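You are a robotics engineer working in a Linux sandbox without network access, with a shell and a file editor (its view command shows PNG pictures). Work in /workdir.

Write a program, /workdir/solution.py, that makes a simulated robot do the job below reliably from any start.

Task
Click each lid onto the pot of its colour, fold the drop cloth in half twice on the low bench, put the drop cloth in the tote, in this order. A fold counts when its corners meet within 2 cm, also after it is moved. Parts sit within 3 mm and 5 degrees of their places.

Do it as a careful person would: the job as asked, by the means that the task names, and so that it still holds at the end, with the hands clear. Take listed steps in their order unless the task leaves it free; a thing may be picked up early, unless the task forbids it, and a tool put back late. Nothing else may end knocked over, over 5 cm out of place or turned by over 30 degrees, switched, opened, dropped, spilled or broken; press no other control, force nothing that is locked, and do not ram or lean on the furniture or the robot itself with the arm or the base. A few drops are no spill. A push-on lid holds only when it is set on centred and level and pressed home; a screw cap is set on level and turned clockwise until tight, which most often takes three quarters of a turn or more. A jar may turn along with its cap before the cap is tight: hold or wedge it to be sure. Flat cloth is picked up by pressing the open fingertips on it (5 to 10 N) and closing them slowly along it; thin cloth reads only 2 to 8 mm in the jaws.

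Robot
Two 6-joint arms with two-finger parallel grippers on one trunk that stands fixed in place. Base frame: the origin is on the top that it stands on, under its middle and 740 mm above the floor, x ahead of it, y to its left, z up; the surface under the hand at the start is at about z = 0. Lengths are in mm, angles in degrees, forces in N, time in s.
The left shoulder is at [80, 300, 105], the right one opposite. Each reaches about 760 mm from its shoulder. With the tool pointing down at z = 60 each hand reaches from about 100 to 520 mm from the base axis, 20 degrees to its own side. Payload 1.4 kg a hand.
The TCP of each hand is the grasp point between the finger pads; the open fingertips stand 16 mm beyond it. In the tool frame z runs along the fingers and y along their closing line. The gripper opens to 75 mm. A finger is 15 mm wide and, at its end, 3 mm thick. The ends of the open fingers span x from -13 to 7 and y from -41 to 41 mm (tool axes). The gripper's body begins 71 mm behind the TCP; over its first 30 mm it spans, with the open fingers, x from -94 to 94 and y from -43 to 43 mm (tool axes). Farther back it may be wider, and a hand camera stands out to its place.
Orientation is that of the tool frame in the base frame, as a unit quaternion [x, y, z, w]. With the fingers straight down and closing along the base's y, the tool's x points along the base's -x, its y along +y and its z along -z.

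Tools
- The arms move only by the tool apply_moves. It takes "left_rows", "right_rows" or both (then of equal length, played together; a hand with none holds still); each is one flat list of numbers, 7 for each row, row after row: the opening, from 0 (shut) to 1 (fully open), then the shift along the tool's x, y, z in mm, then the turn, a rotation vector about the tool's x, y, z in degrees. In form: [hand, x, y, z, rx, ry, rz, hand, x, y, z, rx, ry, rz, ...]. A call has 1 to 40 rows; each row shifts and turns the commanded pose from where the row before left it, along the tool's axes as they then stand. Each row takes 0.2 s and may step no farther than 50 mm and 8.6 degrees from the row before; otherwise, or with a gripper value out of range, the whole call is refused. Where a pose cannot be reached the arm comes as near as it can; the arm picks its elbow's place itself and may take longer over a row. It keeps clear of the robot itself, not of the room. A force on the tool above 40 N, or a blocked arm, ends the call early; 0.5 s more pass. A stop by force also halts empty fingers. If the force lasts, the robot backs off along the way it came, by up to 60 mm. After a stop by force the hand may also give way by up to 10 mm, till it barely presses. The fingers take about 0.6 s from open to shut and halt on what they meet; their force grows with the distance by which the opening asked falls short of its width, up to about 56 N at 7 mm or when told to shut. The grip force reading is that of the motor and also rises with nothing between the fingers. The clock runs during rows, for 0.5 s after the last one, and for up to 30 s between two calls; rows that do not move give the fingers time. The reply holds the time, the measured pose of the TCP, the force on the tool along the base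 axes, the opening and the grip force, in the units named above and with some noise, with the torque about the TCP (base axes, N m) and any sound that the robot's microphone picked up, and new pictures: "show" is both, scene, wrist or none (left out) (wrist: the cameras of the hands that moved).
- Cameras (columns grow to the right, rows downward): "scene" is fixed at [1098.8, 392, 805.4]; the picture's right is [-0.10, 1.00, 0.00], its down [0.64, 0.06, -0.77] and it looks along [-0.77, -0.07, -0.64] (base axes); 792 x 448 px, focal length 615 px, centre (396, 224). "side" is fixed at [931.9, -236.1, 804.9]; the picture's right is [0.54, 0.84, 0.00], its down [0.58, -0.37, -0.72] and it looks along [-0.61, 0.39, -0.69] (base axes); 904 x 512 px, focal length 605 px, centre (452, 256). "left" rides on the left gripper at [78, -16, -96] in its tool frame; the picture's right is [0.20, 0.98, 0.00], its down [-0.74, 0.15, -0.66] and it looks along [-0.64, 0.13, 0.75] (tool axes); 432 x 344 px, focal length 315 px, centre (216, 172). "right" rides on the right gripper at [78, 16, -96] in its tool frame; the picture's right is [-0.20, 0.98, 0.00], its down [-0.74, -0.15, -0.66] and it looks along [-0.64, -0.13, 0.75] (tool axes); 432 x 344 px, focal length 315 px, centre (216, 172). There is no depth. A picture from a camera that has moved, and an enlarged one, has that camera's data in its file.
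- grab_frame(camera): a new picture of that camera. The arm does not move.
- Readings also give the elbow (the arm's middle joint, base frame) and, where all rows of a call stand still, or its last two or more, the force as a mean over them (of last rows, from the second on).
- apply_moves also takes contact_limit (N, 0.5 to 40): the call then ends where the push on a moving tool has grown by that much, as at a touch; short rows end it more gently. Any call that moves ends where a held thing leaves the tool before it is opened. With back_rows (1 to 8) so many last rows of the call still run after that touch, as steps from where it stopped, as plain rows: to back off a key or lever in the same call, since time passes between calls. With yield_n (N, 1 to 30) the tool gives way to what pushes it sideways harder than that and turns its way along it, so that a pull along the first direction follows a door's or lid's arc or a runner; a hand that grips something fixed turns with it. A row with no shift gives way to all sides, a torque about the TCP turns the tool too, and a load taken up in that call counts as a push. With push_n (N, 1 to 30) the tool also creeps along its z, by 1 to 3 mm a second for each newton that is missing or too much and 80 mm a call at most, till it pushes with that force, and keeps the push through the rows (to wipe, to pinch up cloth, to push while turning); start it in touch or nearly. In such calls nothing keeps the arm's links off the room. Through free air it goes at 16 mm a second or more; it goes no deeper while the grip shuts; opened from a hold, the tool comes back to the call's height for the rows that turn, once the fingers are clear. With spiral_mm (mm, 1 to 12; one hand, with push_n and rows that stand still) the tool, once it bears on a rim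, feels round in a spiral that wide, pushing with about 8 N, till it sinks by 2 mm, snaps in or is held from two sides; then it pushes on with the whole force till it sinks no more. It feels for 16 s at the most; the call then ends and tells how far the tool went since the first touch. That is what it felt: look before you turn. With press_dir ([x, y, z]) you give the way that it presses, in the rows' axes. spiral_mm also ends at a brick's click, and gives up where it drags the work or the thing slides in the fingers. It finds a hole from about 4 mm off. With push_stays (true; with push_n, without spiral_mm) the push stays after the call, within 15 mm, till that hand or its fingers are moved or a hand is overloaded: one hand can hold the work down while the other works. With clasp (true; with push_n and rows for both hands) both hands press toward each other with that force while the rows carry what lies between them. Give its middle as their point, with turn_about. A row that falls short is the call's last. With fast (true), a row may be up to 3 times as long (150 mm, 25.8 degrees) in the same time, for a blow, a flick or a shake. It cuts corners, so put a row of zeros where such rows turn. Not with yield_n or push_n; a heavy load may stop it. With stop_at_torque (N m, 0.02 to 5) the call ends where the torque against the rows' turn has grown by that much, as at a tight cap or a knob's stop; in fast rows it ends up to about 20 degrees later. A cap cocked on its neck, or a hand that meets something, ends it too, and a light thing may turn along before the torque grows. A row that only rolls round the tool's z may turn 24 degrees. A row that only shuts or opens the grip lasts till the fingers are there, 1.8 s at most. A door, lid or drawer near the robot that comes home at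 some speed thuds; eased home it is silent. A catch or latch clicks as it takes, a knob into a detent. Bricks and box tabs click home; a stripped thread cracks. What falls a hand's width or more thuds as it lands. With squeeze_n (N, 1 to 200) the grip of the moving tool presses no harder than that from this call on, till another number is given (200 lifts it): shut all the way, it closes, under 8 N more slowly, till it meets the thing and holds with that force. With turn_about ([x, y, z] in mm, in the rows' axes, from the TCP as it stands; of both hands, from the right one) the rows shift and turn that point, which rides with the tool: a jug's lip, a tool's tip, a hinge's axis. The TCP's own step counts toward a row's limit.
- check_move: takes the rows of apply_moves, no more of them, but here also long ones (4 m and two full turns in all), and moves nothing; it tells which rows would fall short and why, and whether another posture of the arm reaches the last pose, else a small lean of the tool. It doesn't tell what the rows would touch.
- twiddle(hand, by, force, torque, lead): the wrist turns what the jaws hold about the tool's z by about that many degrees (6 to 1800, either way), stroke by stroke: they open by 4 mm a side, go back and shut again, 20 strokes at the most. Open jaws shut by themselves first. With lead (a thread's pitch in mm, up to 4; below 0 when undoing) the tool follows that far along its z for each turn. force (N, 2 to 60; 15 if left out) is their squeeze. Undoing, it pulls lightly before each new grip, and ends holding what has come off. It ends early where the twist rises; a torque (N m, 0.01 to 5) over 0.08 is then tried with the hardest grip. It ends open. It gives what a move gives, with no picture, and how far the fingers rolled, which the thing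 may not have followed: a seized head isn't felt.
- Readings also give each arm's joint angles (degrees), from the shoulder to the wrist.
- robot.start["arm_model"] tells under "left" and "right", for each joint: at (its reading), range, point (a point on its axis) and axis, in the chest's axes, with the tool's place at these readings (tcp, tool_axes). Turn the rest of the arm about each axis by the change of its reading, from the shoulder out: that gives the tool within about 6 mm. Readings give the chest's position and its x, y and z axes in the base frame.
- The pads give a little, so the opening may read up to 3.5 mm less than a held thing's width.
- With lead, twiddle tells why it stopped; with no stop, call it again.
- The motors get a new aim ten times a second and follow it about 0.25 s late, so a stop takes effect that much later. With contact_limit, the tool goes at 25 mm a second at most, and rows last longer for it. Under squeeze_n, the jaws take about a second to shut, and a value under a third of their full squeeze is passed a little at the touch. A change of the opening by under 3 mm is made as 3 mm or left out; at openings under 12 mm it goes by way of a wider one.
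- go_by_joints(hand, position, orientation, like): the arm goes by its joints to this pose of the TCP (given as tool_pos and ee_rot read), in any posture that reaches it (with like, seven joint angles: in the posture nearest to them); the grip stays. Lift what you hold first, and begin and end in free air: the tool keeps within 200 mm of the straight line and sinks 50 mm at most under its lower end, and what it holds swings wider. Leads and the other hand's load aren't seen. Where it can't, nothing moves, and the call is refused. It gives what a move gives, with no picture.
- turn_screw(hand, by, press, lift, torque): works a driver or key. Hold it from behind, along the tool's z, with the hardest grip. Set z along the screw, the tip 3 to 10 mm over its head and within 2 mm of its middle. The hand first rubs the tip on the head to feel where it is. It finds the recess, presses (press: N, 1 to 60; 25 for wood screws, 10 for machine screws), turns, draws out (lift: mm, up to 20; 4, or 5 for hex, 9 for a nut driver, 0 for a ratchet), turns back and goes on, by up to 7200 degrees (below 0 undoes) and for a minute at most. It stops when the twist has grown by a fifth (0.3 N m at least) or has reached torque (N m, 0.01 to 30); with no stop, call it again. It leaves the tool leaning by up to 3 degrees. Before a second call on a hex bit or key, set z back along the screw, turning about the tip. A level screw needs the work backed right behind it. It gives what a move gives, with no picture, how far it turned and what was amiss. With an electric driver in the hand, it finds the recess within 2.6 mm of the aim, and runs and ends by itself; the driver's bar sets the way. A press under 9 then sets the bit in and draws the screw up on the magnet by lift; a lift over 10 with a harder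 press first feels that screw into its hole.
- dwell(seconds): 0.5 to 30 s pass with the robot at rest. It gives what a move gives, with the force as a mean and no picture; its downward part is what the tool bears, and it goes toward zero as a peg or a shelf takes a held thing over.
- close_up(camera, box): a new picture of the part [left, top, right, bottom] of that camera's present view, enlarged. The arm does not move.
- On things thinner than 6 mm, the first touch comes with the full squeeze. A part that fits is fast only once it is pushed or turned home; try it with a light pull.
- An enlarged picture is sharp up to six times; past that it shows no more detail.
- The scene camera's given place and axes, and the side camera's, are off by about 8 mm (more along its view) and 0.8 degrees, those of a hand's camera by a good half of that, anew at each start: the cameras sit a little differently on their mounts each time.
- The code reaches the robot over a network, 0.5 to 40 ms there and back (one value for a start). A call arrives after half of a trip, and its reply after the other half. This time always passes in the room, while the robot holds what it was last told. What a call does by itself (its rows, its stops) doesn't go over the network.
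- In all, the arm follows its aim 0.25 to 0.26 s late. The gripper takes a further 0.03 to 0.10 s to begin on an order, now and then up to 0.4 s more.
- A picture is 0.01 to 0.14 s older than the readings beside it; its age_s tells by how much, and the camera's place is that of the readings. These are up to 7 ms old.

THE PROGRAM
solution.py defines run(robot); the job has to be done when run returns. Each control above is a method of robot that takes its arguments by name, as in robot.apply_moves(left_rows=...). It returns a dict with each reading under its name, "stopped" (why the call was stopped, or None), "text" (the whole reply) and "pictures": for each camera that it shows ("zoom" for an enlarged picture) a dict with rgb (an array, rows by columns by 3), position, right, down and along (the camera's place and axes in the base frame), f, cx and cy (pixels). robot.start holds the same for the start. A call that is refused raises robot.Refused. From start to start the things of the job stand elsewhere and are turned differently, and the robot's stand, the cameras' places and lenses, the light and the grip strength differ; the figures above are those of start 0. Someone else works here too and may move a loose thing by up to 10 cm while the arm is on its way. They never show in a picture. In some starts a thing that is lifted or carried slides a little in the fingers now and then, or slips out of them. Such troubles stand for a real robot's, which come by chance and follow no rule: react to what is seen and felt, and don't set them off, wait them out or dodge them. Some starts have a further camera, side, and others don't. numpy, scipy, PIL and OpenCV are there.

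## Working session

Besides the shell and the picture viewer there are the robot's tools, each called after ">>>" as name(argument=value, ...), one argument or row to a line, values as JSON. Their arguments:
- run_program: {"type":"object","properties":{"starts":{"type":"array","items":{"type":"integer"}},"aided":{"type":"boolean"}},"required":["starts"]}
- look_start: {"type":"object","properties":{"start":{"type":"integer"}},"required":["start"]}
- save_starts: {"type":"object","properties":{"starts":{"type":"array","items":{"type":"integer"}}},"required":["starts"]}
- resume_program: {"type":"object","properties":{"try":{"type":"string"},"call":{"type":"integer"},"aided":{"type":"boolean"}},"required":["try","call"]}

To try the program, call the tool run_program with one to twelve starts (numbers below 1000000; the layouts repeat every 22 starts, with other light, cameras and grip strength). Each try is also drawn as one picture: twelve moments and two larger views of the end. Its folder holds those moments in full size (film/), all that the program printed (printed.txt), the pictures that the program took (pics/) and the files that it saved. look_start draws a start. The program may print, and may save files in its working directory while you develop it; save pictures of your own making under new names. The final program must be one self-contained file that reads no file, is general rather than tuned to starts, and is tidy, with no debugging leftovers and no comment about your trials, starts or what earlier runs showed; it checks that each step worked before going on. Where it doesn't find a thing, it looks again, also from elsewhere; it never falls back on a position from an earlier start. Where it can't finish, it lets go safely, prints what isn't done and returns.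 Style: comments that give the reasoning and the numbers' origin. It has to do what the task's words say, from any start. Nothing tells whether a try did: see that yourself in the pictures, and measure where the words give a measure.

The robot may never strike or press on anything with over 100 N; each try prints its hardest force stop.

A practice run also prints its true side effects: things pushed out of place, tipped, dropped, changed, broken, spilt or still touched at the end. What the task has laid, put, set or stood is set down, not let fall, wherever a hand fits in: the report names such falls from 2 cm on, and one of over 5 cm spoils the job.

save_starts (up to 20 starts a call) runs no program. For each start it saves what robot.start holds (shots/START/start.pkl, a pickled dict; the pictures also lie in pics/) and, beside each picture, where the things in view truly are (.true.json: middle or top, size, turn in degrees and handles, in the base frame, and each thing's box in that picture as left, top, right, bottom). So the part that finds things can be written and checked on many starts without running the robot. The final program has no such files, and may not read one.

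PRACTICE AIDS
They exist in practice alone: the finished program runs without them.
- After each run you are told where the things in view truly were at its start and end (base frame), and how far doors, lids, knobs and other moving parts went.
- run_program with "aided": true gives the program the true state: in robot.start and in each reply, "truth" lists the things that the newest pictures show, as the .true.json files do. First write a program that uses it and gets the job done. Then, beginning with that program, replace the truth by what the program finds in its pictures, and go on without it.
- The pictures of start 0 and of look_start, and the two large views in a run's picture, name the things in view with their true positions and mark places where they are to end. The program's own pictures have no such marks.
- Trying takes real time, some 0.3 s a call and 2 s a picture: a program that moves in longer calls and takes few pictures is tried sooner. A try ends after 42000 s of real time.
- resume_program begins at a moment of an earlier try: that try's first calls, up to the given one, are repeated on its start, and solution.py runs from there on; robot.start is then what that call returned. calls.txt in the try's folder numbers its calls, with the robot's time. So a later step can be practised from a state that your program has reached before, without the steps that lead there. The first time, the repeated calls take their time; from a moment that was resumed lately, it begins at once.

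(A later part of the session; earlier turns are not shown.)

View /workdir/view/a.png

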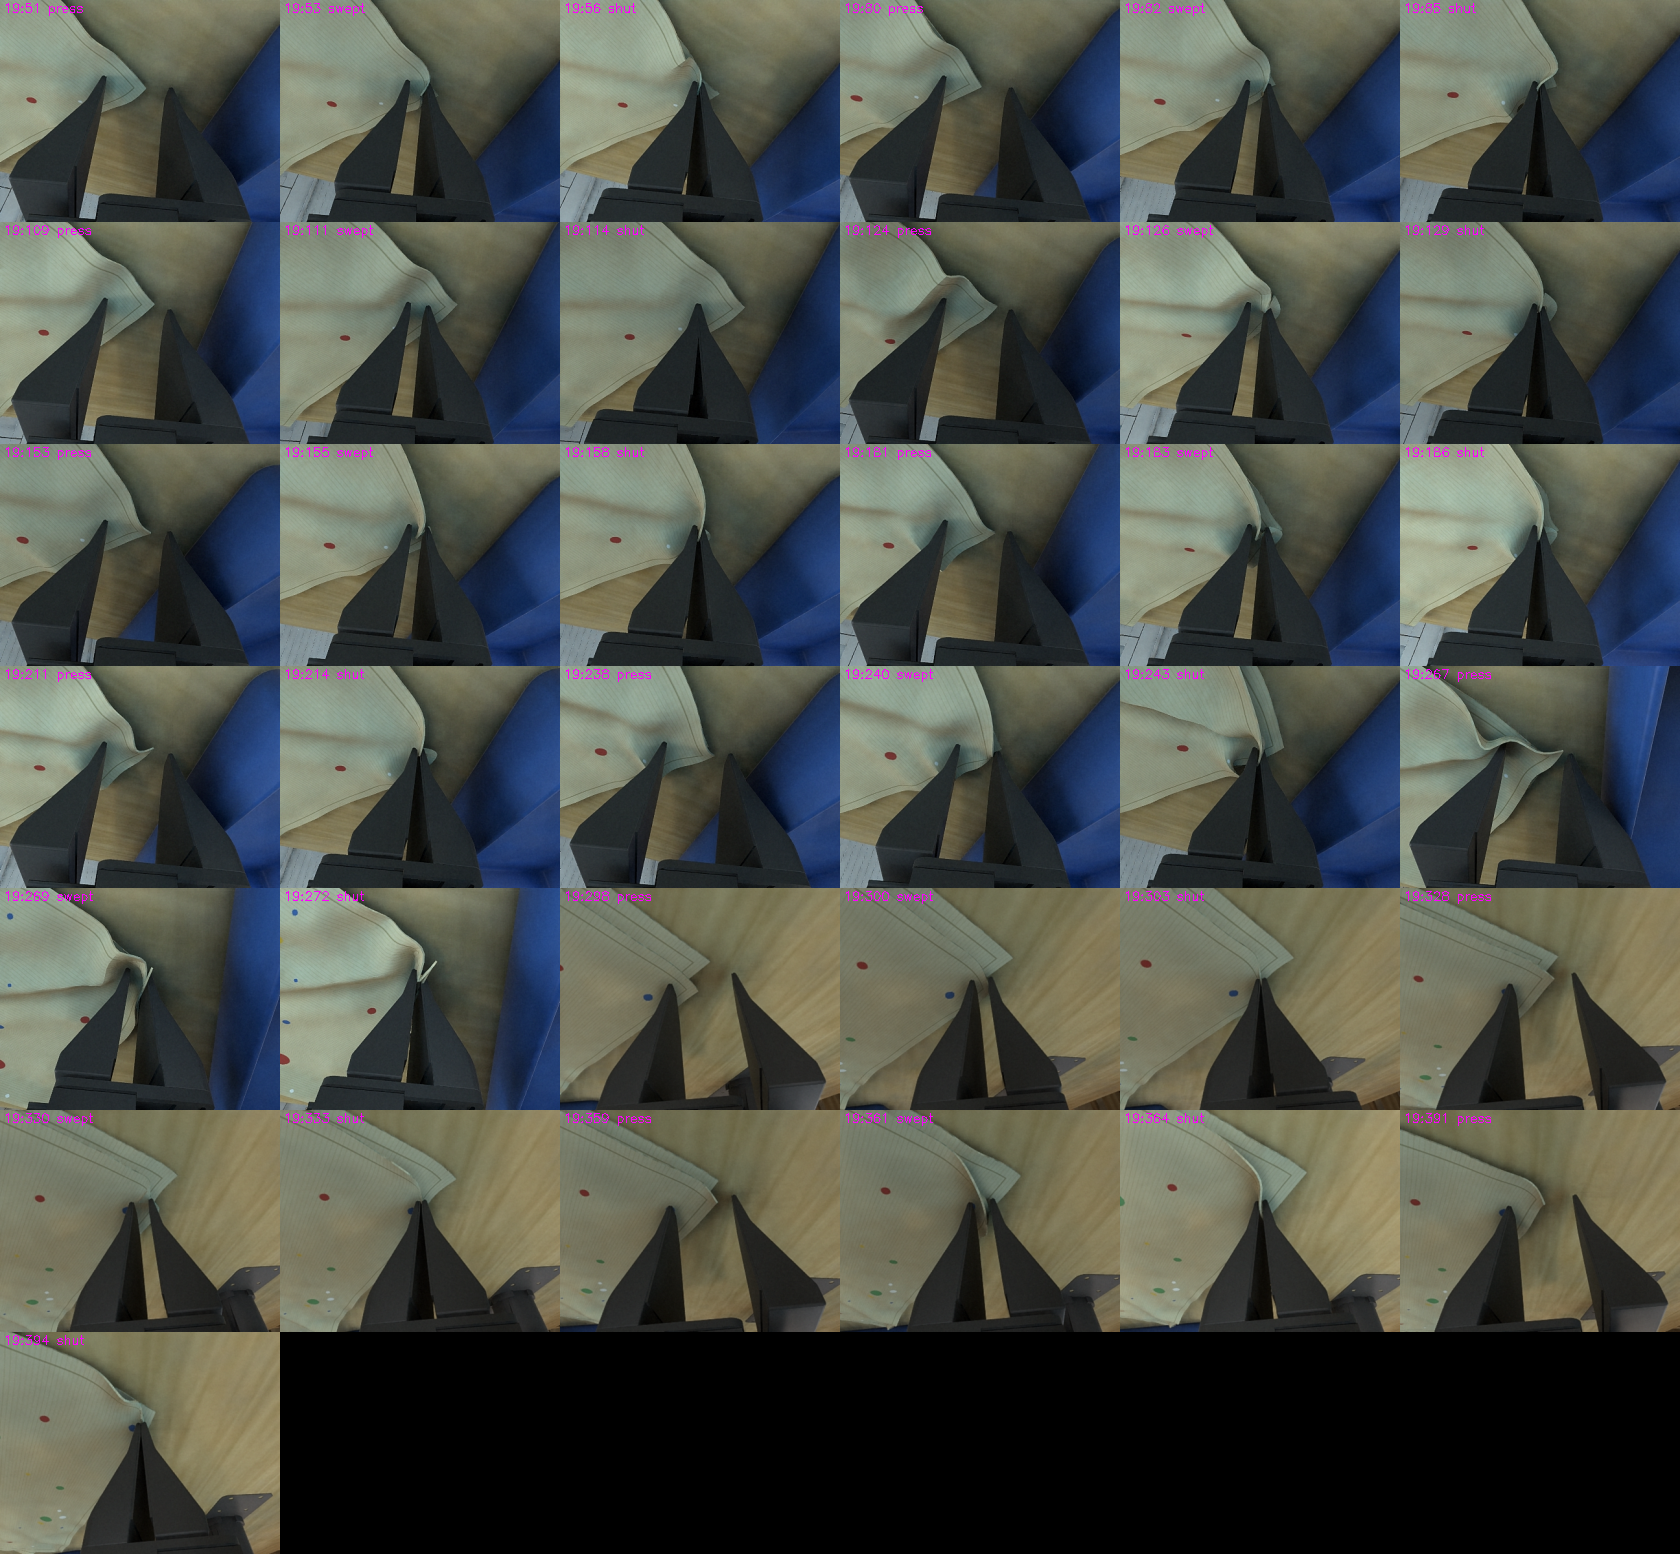

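```bash
cd /workdir; cat > /tmp/e.py <<'EOF'
from sub import *
sub('h_spread.py','''    return Pinch(8, 41, 21, 1, side * 90 * DEG, tilt, top + 3 * UP, 30, 4,
                 ((0, 0), (2.5, 0), (5, 0), (7.5, 0)))''','''    return Pinch(9, 41, 23, 1, side * 90 * DEG, tilt, top + 2 * UP, 30,
                 ((0, 0), (2.5, 1), (5, 3), (7, 5), (9, 2)))''')
sub('h_spread.py','''    force: float = 7.0
''','')
sub('h_spread.py','self.press_on(arm, place, tool, pinch.force)','self.press_on(arm, place, tool)')
sub('h_spread.py','self.shut_on_cloth(arm, pinch.force, pinch.sweep','self.shut_on_cloth(arm, pinch.sweep')
sub('f_hands.py','def press_on(self, arm, place, tool, force):','def press_on(self, arm, place, tool):')
sub('f_hands.py','def shut_on_cloth(self, arm, force, sweep):','def shut_on_cloth(self, arm, sweep):')
s=open('src/f_hands.py').read().replace('-force * UP','-PRESS * UP').replace('> force + 11','> PRESS + 11');open('src/f_hands.py','w').write(s)
sub('f_hands.py','''def posture(arm''','''PRESS = 7.0  # N with which the fingertips bear on cloth to pinch it


def posture(arm''')
between('i_fold.py','    def take_stack(','    def find_lower_corners','''    def take_stack(self, arm, corner, pinch, leave=None, **options):
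        """Pinches a stack's corner, and checks that a layer is left there or none, if told which.
        Gives the corner as seen."""
        ease = 0.0
        for variant in pinch.variants():
            variant.tilt -= ease
            corner, tool = self.approach_stack(arm, corner, variant, **options)
            if self.close_on(arm, corner, variant, tool):
                tip = arm.tip
                # Two layers never read less than 1.8 mm, but a single one may read more.
                if leave is None or leave == (arm.opening < 1.75 or self.leaves_layer(arm, corner)):
                    return corner
                self.carry({arm: [at_height(tip, 18), at_height(tip, 7)]}, speed=50, rest=1)
                self.let_go([arm], 45)
                self.pat({arm: corner})
                ease += 4.5 * DEG * leave
        raise Trouble("a corner of the cloth is not to be had")

''')
sub('i_fold.py','between, loose=True, spread=15','between, leave=False, spread=15')
sub('i_fold.py','''skim(frame.side, stacks[arm]), spread=15, both_ways=True,
                            fence''','''skim(frame.side, stacks[arm]), leave=True, spread=15,
                            both_ways=True, fence''')
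sub('i_fold.py','for allowed in (9, 11, 12, 13, 15):','for allowed in (11.5, 12, 13, 14, 16):')
sub('i_fold.py','if allowed < 15:','if allowed < 16:')
EOF
PYTHONPATH=. python3 /tmp/e.py; grep -n "^PRESS\|PRESS =" src/*.py; (cat exp/lab_nip.py exp/lab_two.py exp/m_match.py; echo "PATIENCE=100;PERM=[3,2,1,0];main=main2") | sh mk.sh; python3 -c "import solution"
```

```text
src/f_hands.py:7:PRESS = 7.0  # N with which the fingertips bear on cloth to pinch it
```

>>> resume_program(
  try="085_start19",
  call=216,
  aided=true,
)

```text
start 19: the program crashed; ended at 515 s after 89 calls; force stops 0; side effects: drop cloth is still touched; picture: runs/111_start19/film.png
truly, at the start (base frame, mm): pot lid middle [409.0, -248.0, 19.0], turned 120.0 degrees; pot lid middle [485.0, -239.0, 19.0], turned 90.0 degrees; pot lid middle [245.0, -239.0, 19.0], turned 90.0 degrees; pot lid middle [320.0, -264.0, 19.0], turned -15.0 degrees; drop cloth middle [352.0, 167.0, 27.0], its own corners [[292.0, 277.0, 1.0], [335.0, 172.0, 1.0], [292.0, 75.0, 1.0], [402.0, 119.0, 53.0]], 15% lying open; low bench top [200.0, 180.0, 0.0], turned 90.0 degrees; tote top [400.0, 551.0, 4.0], turned 109.0 degrees; paint pot board middle [365.0, -185.0, 9.0], turned 90.0 degrees; paint pot strip middle [365.0, -149.0, 33.0], turned 90.0 degrees; tote middle [400.0, 551.0, 30.0], turned 109.0 degrees
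truly, at the end (base frame, mm): pot lid middle [409.0, -248.0, 19.0], turned 120.0 degrees; pot lid middle [485.0, -239.0, 19.0], turned 90.0 degrees; pot lid middle [245.0, -239.0, 19.0], turned 90.0 degrees; pot lid middle [320.0, -264.0, 19.0], turned -15.0 degrees; drop cloth middle [380.0, 132.0, 4.0], its own corners [[348.0, 341.0, 7.0], [249.0, 56.0, 49.0], [256.0, 45.0, 35.0], [361.0, 340.0, 1.0]], 48% lying open; low bench top [200.0, 180.0, 0.0], turned 90.0 degrees; tote top [400.0, 551.0, 4.0], turned 109.0 degrees; paint pot strip middle [365.0, -149.0, 33.0], turned 90.0 degrees; paint pot board middle [365.0, -185.0, 9.0], turned 90.0 degrees
saved once after own call 52
Traceback (most recent call last):
  File "solution.py", line 3667, in run
    main(robot if type(robot).__name__ == 'Replay' else Recorder(robot))
    ~~~~^^^^^^^^^^^^^^^^^^^^^^^^^^^^^^^^^^^^^^^^^^^^^^^^^^^^^^^^^^^^^^^^
  File "solution.py", line 3795, in main2
    print(m.stow(m.fold_again(m.match_corners(lower))))
                 ~~~~~~~~~~~~^^^^^^^^^^^^^^^^^^^^^^^^
  File "solution.py", line 3368, in fold_again
    side = self.take_side(self.side_of(self.frame_of(stacks)[0]), stacks[self.far])
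  File "solution.py", line 3346, in take_side
    corners[far] = self.take_stack(far, corners[far], pinch, spread=15)
                   ~~~~~~~~~~~~~~~^^^^^^^^^^^^^^^^^^^^^^^^^^^^^^^^^^^^^
  File "solution.py", line 3071, in take_stack
    corner, tool = self.approach_stack(arm, corner, variant, **options)
                   ~~~~~~~~~~~~~~~~~~~^^^^^^^^^^^^^^^^^^^^^^^^^^^^^^^^^
  File "solution.py", line 3054, in approach_stack
    tool, chart = self.approach(arm, corner, pinch, **options)
                  ~~~~~~~~~~~~~^^^^^^^^^^^^^^^^^^^^^^^^^^^^^^^
  File "solution.py", line 2439, in approach
    tool = self.plan_touch(arm, place, corner.inward + pinch.yaw, opening=pinch.opening, **options)
  File "solution.py", line 1906, in plan_touch
    raise Trouble(f"the cloth lies out of the {arm.name} hand's reach")
<run_path>.Trouble: the cloth lies out of the right hand's reach
```

```bash
cd /workdir; grep -v "carry\|: stack\|top fit\|turn (\|: ## \|: lower\|: pat\|: placed" runs/111_start19/notes.txt | sed 's/ tip \[[^]]*\] outline/ outline/' | cut -c1-190 | tail -n +6
```

```text
6: fit 16.42 2 [214.4  42.7   0. ] [1.1 2.3 0. ] -27.00
8:   ## L2 L3 L4 [[264, -17, 251], [264, -319, 241], [0, -355, 0]] MAX 497 top 252.00 outline [[274, -10, 246], [0, 0, 0], [0, -355, 0], [280, -333, 200]]
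18: strain 8.96 planned 6.93
21: drawn along [array([-0.8, -0.5,  0. ]), array([ 0.5, -0.8,  0. ])]
24:   # placed left tip [23.9 -4.   7.1] o 1.50 {0: [26, 1, 25], 3: [3, -6, 0]}
28:   # placed right tip [27.1  2.   8.4] o 1.50 {1: [28, 0, 21], 2: [4, -5, 0]}
40:   # over [-8.  -9.4  0. ] left tip [12.1 -0.2 48.2] o 45.50 {0: [-2, -16, 6], 3: [2, -5, 0]}
44:   # measured [-2.1  0.   0. ] left tip [ 0.8 -0.4 83. ] o 75.10 {0: [4, 0, 6], 3: [8, 11, 0]}
44: gap left 10.95 under [[7.0, 6.0, 0.0]]
45:   # over [-5.2  2.4  0. ] right tip [ 7.6  0.2 42. ] o 44.80 {1: [1, 0, 4], 2: [0, -7, 0]}
49:   # measured [1.8 3.2 0. ] right tip [-13.8   8.5  76.7] o 74.70 {1: [4, 1, 4], 2: [3, -6, 0]}
49: gap right 4.85 under [[2.0, -2.0, 0.0]]
51:   ## L2 L3 L4 [[-5, 11, 6], [-354, 8, 4], [-360, 5, 0]] MAX 360 top 18.00 outline [[0, -229, 0], [-5, 11, 6], [-360, 5, 0], [-355, -233, 17]]
55: pinch left Corner([218.8  29.3] in 22 angle 90 straight 0.00 hems [3. 3.]) yaw -69.84 lean 10.00
59: pressed [-1.5  1.7 -2. ] [-0.3, 0.9, 7.3] level 3.53
61: shut [234.4  38.7   0.1] 1.90 59.70
62:   # shut left tip [17.9  3.  -0.8] o 1.90 {1: [15, 9, 21], 2: [17, 0, 1]}
64: behind 1590.4324 of 6615
64:   # raised left tip [62.9  3.2 31. ] o 1.90 {2: [-5, 4, 3]}
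77: pinch left Corner([201.1  29.2] in 17 angle 90 straight 0.00 hems [3. 3.]) yaw -68.46 lean 10.00
80: pressed [-2.3  1.4 -1.1] [-0.7, 0.0, 10.7] level 5.21
82: shut [218.6  38.   -0.2] 2.20 59.60
83:   # shut left tip [19.1  3.3 -1.1] o 2.20 {1: [15, 8, 22], 2: [18, -3, 5]}
85: behind 6.9132156 of 6672
85:   # raised left tip [60.1  5.6 28.7] o 2.20 {2: [59, 0, 35]}
```

```bash
cd /workdir; cat dev/replay.py | cut -c1-200; cat dev/rp.py | cut -c1-200 | head -20; tail -5 runs/111_start19/notes.txt | cut -c1-200
```

```text
"python3 replay.py RUNPREFIX : runs solution.py on the recorded replies"
import sys,glob,pickle,runpy,cv2
def records(prefix):
    d=glob.glob('/workdir/runs/'+prefix+'*')[0];f=open(d+'/replies.pkl','rb');out=[]
    files=sorted(glob.glob(d+'/pics/*.png'),key=lambda f:int(f.split('/')[-1].split('_')[0]))
    while True:
        try: out.append(pickle.load(f))
        except EOFError: return out
        for c,p in out[-1][2]['pictures'].items():
            for k in [k for k in files if k.endswith('_'+c+'.png')]:
                im=cv2.imread(k)[:,:,::-1];files.remove(k)
                if int(im.sum(dtype='int64'))==p['rgb']: p['rgb']=im.copy();p['file']=k;break
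class End(BaseException): pass
class Replay:
    replay=True
    class Refused(Exception): pass
    def __init__(s,prefix,stop=None):
        s.rec=records(prefix)[:stop];s.start=s.rec[0][2];s.n=0;s.truth=s.start.get('truth')
    def __getattr__(s,name):
        def call(**k):
            s.n+=1
            if s.n>=len(s.rec): raise End('record ends')
            if s.rec[s.n][0]!=name: raise End(f'call {s.n} differs: {name} for {s.rec[s.n][0]}')
            if s.rec[s.n][2].get('truth'): s.truth=s.rec[s.n][2]['truth']
            return s.rec[s.n][2]
        return call
if __name__=='__main__':
    try: runpy.run_path('/workdir/solution.py')['run'](Replay(sys.argv[1]))
    except End as e: print('END',e)
"""rp.py RUN arm first last: replies"""
import pickle,sys,numpy as np
np.set_printoptions(precision=1,suppress=True,linewidth=170)
def reps(run):
    h=open(f'/workdir/runs/{run}/replies.pkl','rb');out=[]
    while True:
        try: out.append(pickle.load(h))
        except EOFError: return out
R=reps(sys.argv[1]);a=sys.argv[2]
for i in range(int(sys.argv[3]),int(sys.argv[4])+1):
    n,k,r=R[i]
    if a+'_joint angles' in r:
        rows=np.reshape(k.get(a+'_rows',[]),(-1,7))
        print(i,n,r['clock'],r[a+'_joint angles'],r[a+'_tool_pos'],r[a+'_force'],len(rows),rows[:1],[l[:230] for l in r['text'].split('\n') if 'reach' in l])
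83:   # shut left tip [19.1  3.3 -1.1] o 2.20 {1: [15, 8, 22], 2: [18, -3, 5]}
83: carry {'left': array([261.5,  50.9,  29.9])} gap 184 clear [40]
85: behind 6.9132156 of 6672
85:   # raised left tip [60.1  5.6 28.7] o 2.20 {2: [59, 0, 35]}
89: stack 0.77 Corner([412.8 -85.4] in 112 angle 90 straight 0.00 hems [1.7 3. ]) expected [440.6 -69.1   1. ]
```

```bash
cd /workdir; cat > /tmp/e.py <<'EOF'
from sub import *
between('i_fold.py','''        corners[near] = self.take_stack(near, corners[near], between''','''        self.follow({near: joint_line(near.q, aside)''','''        seen = self.take_stack(near, corners[near], between, leave=False, spread=15)
        # A nip's inner fingertip draws the whole cloth along.
        corners[far].place += seen.place - corners[near].place - 15 * along(seen.inward)
        corners[near], place = seen, pinch.place(corners[far])
        tool = self.plan_touch(far, place, corners[far].inward + pinch.yaw, spread=25,
                               opening=pinch.opening, alone=True)
        aside = self.upright(near, between.place(seen) + 14 * UP, yaw_of(near.pose[1]), near.q,
                             beside=far.for_tip(place + 20 * UP, tool))
''')
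sub('i_fold.py','corners[far] = self.take_stack(far, corners[far], pinch, spread=15)','corners[far] = self.take_stack(far, corners[far], pinch, spread=25)')
sub('h_spread.py','(0.6 + 1.3 * layers) * DEG','2 * layers ** 0.8 * DEG')
sub('h_spread.py','about 32 mm in and 1 mm higher for each layer;','about 32 mm in and higher by its thickness;')
EOF
PYTHONPATH=. python3 /tmp/e.py; (cat exp/lab_nip.py exp/lab_two.py exp/m_match.py; echo "PATIENCE=100;PERM=[3,2,1,0];main=main2") | sh mk.sh; python3 -c "import solution"
cat > dev/n.sh <<'EOF'
# n.sh RUNDIR from to : the notes that matter for the end stage
awk -F: -v a=${2:-0} -v b=${3:-99999} '$1>=a && $1<=b' /workdir/runs/$1/notes.txt | grep -v "carry\|: stack\|top fit\|turn (\|: ## \|: lower\|: pat\|: placed\|: pressed\|: shut\|: pinch\|: clear\|look back" | sed 's/ tip \[[^]]*\] outline/ outline/; s/ \+0\. *\]/]/g; s/, 0.0\]/]/g; s/  */ /g; s/, /,/g' | cut -c1-${4:-170}
EOF
```

```text
(no output)
```

>>> resume_program(
  try="085_start19",
  call=216,
  aided=true,
)

```text
start 19: the program ran to its end; ended at 1203 s after 563 calls; force stops 0; side effects: none; picture: runs/112_start19/film.png
truly, at the start (base frame, mm): pot lid middle [409.0, -248.0, 19.0], turned 120.0 degrees; pot lid middle [485.0, -239.0, 19.0], turned 90.0 degrees; pot lid middle [245.0, -239.0, 19.0], turned 90.0 degrees; pot lid middle [320.0, -264.0, 19.0], turned -15.0 degrees; drop cloth middle [352.0, 167.0, 27.0], its own corners [[292.0, 277.0, 1.0], [335.0, 172.0, 1.0], [292.0, 75.0, 1.0], [402.0, 119.0, 53.0]], 15% lying open; low bench top [200.0, 180.0, 0.0], turned 90.0 degrees; tote top [400.0, 551.0, 4.0], turned 109.0 degrees; paint pot board middle [365.0, -185.0, 9.0], turned 90.0 degrees; paint pot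 strip middle [365.0, -149.0, 33.0], turned 90.0 degrees; tote middle [400.0, 551.0, 30.0], turned 109.0 degrees
truly, at the end (base frame, mm): pot lid middle [409.0, -248.0, 19.0], turned 120.0 degrees; pot lid middle [485.0, -239.0, 19.0], turned 90.0 degrees; pot lid middle [245.0, -239.0, 19.0], turned 90.0 degrees; pot lid middle [320.0, -264.0, 19.0], turned -15.0 degrees; drop cloth middle [383.0, 578.0, 16.0], its own corners [[503.0, 522.0, 5.0], [460.0, 498.0, 5.0], [486.0, 496.0, 21.0], [488.0, 571.0, 16.0]], 19% lying open; low bench top [200.0, 180.0, 0.0], turned 90.0 degrees; tote top [400.0, 551.0, 4.0], turned 109.0 degrees; tote middle [400.0, 551.0, 30.0], turned 109.0 degrees; paint pot board middle [365.0, -185.0, 9.0], turned 90.0 degrees; paint pot strip middle [365.0, -149.0, 33.0], turned 90.0 degrees
saved once after own call 55
saved twice after own call 129
saved in after own call 390
["the cloth's corners are not seen to meet"]
```

```bash
cd /workdir; sh dev/n.sh 112_start19 40
```

```text
43: # over [ -6.3 -10.1] left tip [10.6 -2.3 46.9] o 45.50 {0: [-1,-16,5],3: [2,-7,0]}
47: # measured [-2.1 -0.] left tip [ 2.1 -0.3 85. ] o 75.10 {0: [4,0,5],3: [8,8,0]}
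47: gap left 10.36 under [[7.0,6.0]]
48: # over [-5.5 5.1] right tip [ 8.9 -1.4 41.9] o 44.40 {1: [3,4,4],2: [0,-3,0]}
52: # measured [3.2 4.6] right tip [-14.5 7. 78.7] o 74.40 {1: [6,3,4],2: [3,-5,0]}
52: gap right 7.88 under [[3.0,-3.0]]
54: ## L2 L3 L4 [[-3,9,5],[-349,13,4],[-356,9,0]] MAX 356 top 18.00 outline [[0,-228,17],[-3,9,5],[-356,9,0],[-355,-232,16]]
65: # shut left tip [18.7 3.1 -0.9] o 2.20 {1: [16,11,24],2: [17,2,9]}
67: behind 20.582674 of 6561
67: # raised left tip [62.3 4.6 30.7] o 2.20 {}
77: # shut right tip [19.7 -0.9 0.4] o 2.20 {}
79: ## L2 L3 L4 [[-5,8,4],[-314,-8,37],[-321,-15,24]] MAX 323 top 38.00 outline [[0,-229,1],[-5,8,4],[-317,0,1],[-353,-207,0]]
82: ## L2 L3 L4 [[-5,7,4],[-218,0,207],[-224,-12,197]] MAX 301 top 208.00 outline [[0,-226,1],[-5,7,4],[-214,13,180],[-222,-220,185]]
88: ## L2 L3 L4 [[-5,7,4],[-87,-1,117],[-82,-15,107]] MAX 146 top 118.00 outline [[0,-226,1],[-5,7,4],[-180,6,0],[-176,-239,1]]
93: ## L2 L3 L4 [[-5,7,4],[-62,-16,88],[-56,-24,73]] MAX 109 top 89.00 outline [[0,-227,18],[-5,7,4],[-180,6,1],[-177,-239,1]]
98: ## L2 L3 L4 [[-5,7,4],[-69,-3,64],[-62,-11,48]] MAX 94 top 65.00 outline [[0,-228,18],[-5,7,4],[-180,5,0],[-176,-240,2]]
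109: drawn along [array([-1.7,8.3,])]
111: # placed left tip [33.4 18.4 10.4] o 2.20 {0: [3,-1,4],1: [33,13,38],2: [34,21,21],3: [5,7,0]}
115: # let left tip [31.3 16.7 55.3] o 45.10 {0: [3,-2,1],1: [-4,14,1],2: [20,21,11],3: [4,6,0]}
123: # over [-7.7 12.5] left tip [12.2 -1.8 47.7] o 45.10 {0: [2,-2,1],1: [-4,14,0],2: [17,20,12],3: [4,6,0]}
127: # measured [18.4 12.] left tip [ 2.3 0.9 84.9] o 75.10 {0: [10,-9,1],1: [3,6,0],2: [23,14,12],3: [11,-1,0]}
127: gap left 22.76 under [[15.0,-1.0],[6.0,-7.0]]
129: ## L2 L3 L4 [[-4,7,1],[11,1,0],[1,-19,12]] MAX 29 top 33.00 outline [[0,-230,17],[11,1,0],[-167,5,17],[-172,-241,11]]
139: # shut left tip [37.5 9.2 0.7] o 1.90 {0: [3,-17,1],1: [-3,-1,0],2: [40,11,19],3: [5,-8,0]}
142: rest gap 16.54 covered [ 9.8 -0.6] shrunk [-0.5 -6.1]
142: # under [-0.7 2.8] left tip [93.1 0.3 55.3] o 1.90 {0: [7,-13,1],1: [1,2,0],3: [9,-5,0]}
144: drawn along [array([-0.5,0.8,])]
148: # placed left tip [22.3 1.6 8. ] o 1.90 {0: [6,-17,0],1: [3,-5,8],2: [23,4,26],3: [9,-10,0]}
158: # over [-4. -5.7] left tip [ 7.7 1.7 46.6] o 44.80 {0: [5,-16,0],1: [0,0,0],2: [0,-14,8],3: [8,-7,0]}
162: # measured [-3.5 0.7] left tip [ 0.5 5.3 82.9] o 74.70 {0: [7,1,0],1: [1,17,0],2: [2,2,8],3: [9,10,0]}
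162: gap left 21.30 under [[18.0,0.0],[9.0,-5.0]]
164: ## L2 L3 L4 [[-5,8,0],[10,2,0],[-1,11,8]] MAX 16 top 22.00 outline [[0,-233,17],[10,2,0],[-168,3,16],[-164,-241,19]]
174: # shut left tip [19.1 -3.6 0.9] o 1.50 {0: [5,-11,0],1: [-1,4,1],2: [19,-9,6],3: [8,-3,0]}
177: rest gap 17.04 covered [9.7 2.5] shrunk [-3.2 2.5]
177: # under [-0.7 2.1] left tip [87.5 3.9 55. ] o 1.50 {0: [8,-13,1],1: [1,1,0],3: [10,-4,0]}
179: drawn along [array([0.,0.,])]
182: # placed left tip [22. -2.5 9.1] o 1.50 {0: [8,-14,3],1: [2,0,0],2: [22,-8,14],3: [10,-6,0]}
192: # over [ 0. -6.1] left tip [10.7 -0.5 46.3] o 45.10 {0: [8,-14,1],1: [0,-1,0],2: [5,-10,11],3: [10,-7,0]}
196: # measured [-2.5 1.1] left tip [ 1.7 0.5 83.2] o 75.10 {0: [5,-3,1],1: [-3,11,0],2: [2,2,11],3: [7,5,0]}
196: gap left 19.50 under [[17.0,1.0],[8.0,-5.0]]
198: ## L2 L3 L4 [[-4,7,1],[11,3,0],[1,6,11]] MAX 16 top 22.00 outline [[0,-233,17],[11,3,0],[-167,2,16],[-165,-242,17]]
208: # shut left tip [19.4 -2.1 0.4] o 1.90 {0: [2,-13,1],1: [-2,0,1],2: [19,-5,15],3: [5,-4,0]}
211: rest gap 16.36 covered [9.7 1.9] shrunk [-1.2 -5.7]
211: # under [0.7 4.9] left tip [93.2 -0.1 55.3] o 1.90 {0: [6,-9,1],1: [2,3,0],3: [10,-1,0]}
213: drawn along [array([2. ,8.3,])]
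217: # placed left tip [22.2 2.1 8. ] o 1.90 {0: [7,-17,2],1: [2,-4,0],2: [23,-1,23],3: [9,-8,0]}
227: # over [-1.5 -4.3] left tip [10.6 2.3 46.8] o 44.80 {0: [7,-17,1],1: [0,-5,0],2: [5,-8,10],3: [9,-8,0]}
231: # measured [-1.4 4.2] left tip [-0.3 6.2 84.4] o 74.70 {0: [6,-3,1],1: [1,9,0],2: [5,6,10],3: [9,5,0]}
231: gap left 18.38 under [[17.0,0.0],[8.0,-6.0]]
233: ## L2 L3 L4 [[-4,8,1],[9,3,0],[3,3,10]] MAX 13 top 23.00 outline [[0,-233,17],[9,3,0],[-169,3,16],[-165,-241,18]]
243: # shut left tip [20.9 2.4 1.3] o 1.50 {0: [3,-15,2],1: [3,-1,1],2: [21,1,20],3: [7,-7,0]}
246: rest gap 16.29 covered [9.7 1.7] shrunk [ 2.4 -6.8]
246: # under [1.4 6.4] left tip [90. -6.1 54. ] o 1.50 {0: [6,-9,1],1: [6,6,1],3: [10,-1,0]}
248: drawn along [array([ 3.8,-10.7,])]
251: # placed left tip [26.4 3.3 9.8] o 1.50 {0: [3,2,0],1: [7,15,0],2: [25,2,29],3: [8,8,0]}
261: # over [-2.3 6.8] left tip [14.3 5.9 45.6] o 44.80 {0: [2,1,0],1: [6,15,0],2: [2,6,6],3: [8,8,0]}
265: # measured [-3.5 1.4] left tip [ 1.4 -1.2 85.1] o 74.70 {0: [4,-1,0],1: [3,14,0],2: [2,4,6],3: [7,8,0]}
265: gap left 22.34 under [[19.0,-2.0],[10.0,-8.0]]
267: ## L2 L3 L4 [[-4,8,0],[7,-1,0],[1,6,6]] MAX 14 top 22.00 outline [[0,-233,17],[1,6,6],[-169,2,16],[-166,-242,17]]
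277: # shut left tip [16.9 -2.1 -0.1] o 1.90 {0: [8,-7,0],1: [5,7,2],2: [17,-5,4],3: [10,1,0]}
280: rest gap 19.15 covered [12.9 -0.2] shrunk [-4.5 5. ]
280: # under [0. 2.1] left tip [88.5 1.1 54.8] o 1.90 {0: [7,-13,0],1: [5,1,0],3: [9,-4,0]}
282: drawn along [array([ 2.6,-5.1,])]
285: # placed left tip [22.6 -3.2 8.1] o 1.90 {0: [3,-8,1],1: [3,7,0],2: [22,-5,13],3: [7,0,0]}
295: # over [-3.3 0.2] left tip [13.3 1. 48.7] o 45.10 {0: [1,-8,0],1: [2,5,0],2: [-1,-4,9],3: [6,-2,0]}
299: # measured [-3.2 0.4] left tip [ 1.9 1.5 83.5] o 75.10 {0: [5,-2,0],1: [3,11,0],2: [2,2,9],3: [9,5,0]}
299: gap left 21.95 under [[19.0,-3.0],[10.0,-8.0]]
301: ## L2 L3 L4 [[-3,8,0],[8,-1,0],[2,7,9]] MAX 13 top 23.00 outline [[0,-234,17],[2,7,9],[-168,3,16],[-165,-242,18]]
359: tote 1.00 [397.7 556.1 -0.1]
362: packet 25.41 1 [374.4 101.9] 66.74 expected [366.4 89.2] 57.74
362: room 3.38 3.38 [0 0 0]
373: # shut left tip [21. -2.5 1.6] o 4.10 {}
375: ## L2 L3 L4 [[11,-18,2],[8,-13,4],[1,-4,7]] MAX 22 top 27.00 outline [[114,-201,15],[0,0,0],[-149,-77,14],[0,-264,3]]
375: entry 60 way [[448.0,-9.0,15.0],[498.0,-6.0,28.0],[545.0,10.0,28.0],[587.0,36.0,28.0],[622.0,73.0,28.0],[647.0,116.0,28.0],[661.0,164.0,28.0],[662.0,214.0,28.0],[652
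379: ## L2 L3 L4 [[11,16,-8],[24,18,-8],[36,19,-8]] MAX 42 top 128.00 outline [[-84,-45,36],[0,-191,113],[57,-175,75],[37,22,9]]
381: tote 1.00 [397.7 555.6]
384: ## L2 L3 L4 [[30,17,-11],[48,8,-3],[57,9,7]] MAX 58 top 45.00 outline [[-93,-28,-11],[-44,-217,14],[0,-232,0],[57,9,7]]
386: rim 99 []
393: tote 1.00 [397.6 556.3 -0.2]
395: ## L2 L3 L4 [[28,19,-10],[47,10,-2],[57,11,7]] MAX 58 top 48.00 outline [[-92,-32,-10],[-44,-220,16],[0,-243,12],[57,11,7]]
399: # measured [7.8 5.7] left tip [ 3.1 16.7 84.9] o 74.70 {0: [1,5,4],1: [9,23,12],2: [7,33,21],3: [20,-23,14]}
419: ! 998.60 stopped in row 9 (left hand): the held thing left the tool; the commanded pose is now the measured one ['stopped in row 9 (left hand): the held thing left t
436: # shut left tip [30.2 6. 7.1] o 1.90 {0: [-1,1,4],1: [3,12,4],2: [26,27,16],3: [16,-22,7]}
439: rest gap 46.09 covered [0.] shrunk [-5. 10.2]
439: # under [44.2 13.1] left tip [84.6 24.5 50.9] o 1.90 {0: [0,-6,4],1: [4,16,18],3: [29,-25,15]}
441: drawn along [array([ -0.9,-16.2,])]
445: # placed left tip [70. -2.8 13.5] o 1.90 {0: [-3,-6,4],1: [14,26,11],3: [22,-29,14]}
455: # over [-16.9 -27.8] left tip [59.9 2.8 46.7] o 44.80 {0: [-19,-24,4],1: [-15,8,11],2: [47,20,47],3: [10,-42,14]}
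459: # measured [38.2 19.8] left tip [ 31.1 -10.5 83.3] o 74.70 {0: [0,6,4],1: [14,34,11],3: [22,-21,14]}
459: gap left 43.01 under [[26.0,12.0]]
461: ## L2 L3 L4 [[27,22,-10],[55,8,-3],[48,-55,33]] MAX 91 top 48.00 outline [[55,8,-3],[-93,-28,-6],[0,-248,26],[40,-204,-2]]
472: # shut left tip [56.1 24.5 6.3] o 1.90 {0: [11,1,10],1: [37,35,4],3: [38,-25,15]}
475: # under None left tip [91.1 4.5 56.8] o 1.90 {}
477: drawn along [array([0.,0.,])]
480: # placed left tip [57.9 24.6 12.8] o 1.90 {0: [10,5,5],1: [40,39,4],3: [37,-24,14]}
490: # over [9.4 3.6] left tip [48.2 28.6 50.5] o 45.10 {0: [10,8,4],1: [20,27,4],3: [36,-22,16]}
494: # measured [35. 23.7] left tip [33.8 -8.5 82.9] o 75.10 {0: [0,6,4],1: [11,25,4],3: [24,-26,16]}
494: gap left 42.26 under [[25.0,15.0]]
496: ## L2 L3 L4 [[35,21,-12],[52,7,-12],[49,-56,29]] MAX 89 top 46.00 outline [[35,21,-12],[-90,-26,-1],[0,-249,20],[50,-188,-7]]
508: # shut left tip [61.2 10.6 6.8] o 2.60 {0: [46,26,32],1: [46,48,15],3: [36,-17,21]}
511: # under None left tip [90.7 5.7 55.1] o 2.20 {}
513: drawn along [array([0.,0.,])]
516: # placed left tip [62. 11.7 13.1] o 2.20 {3: [30,-21,22]}
526: # over [ 4. 31.7] left tip [54.8 16.7 45.9] o 45.10 {0: [6,34,4],2: [23,60,20],3: [21,-15,15]}
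530: # measured [ 1.4 -0.7] left tip [32.7 -7.9 79.6] o 75.10 {0: [1,7,4],1: [40,37,4],2: [14,35,20],3: [24,-39,15]}
530: gap left 37.36 under [[38.0,4.0]]
532: ## L2 L3 L4 [[48,18,-11],[75,-23,-11],[75,3,5]] MAX 79 top 45.00 outline [[48,18,-11],[-87,-24,-9],[0,-251,12],[58,-189,-5]]
559: tote 1.00 [397.6 556.3 -0.2]
561: ## L2 L3 L4 [[48,18,-11],[75,-23,-11],[75,3,5]] MAX 79 top 45.00 outline [[48,18,-11],[-87,-24,-9],[0,-251,12],[58,-189,-5]]
563: rim 100 []
```

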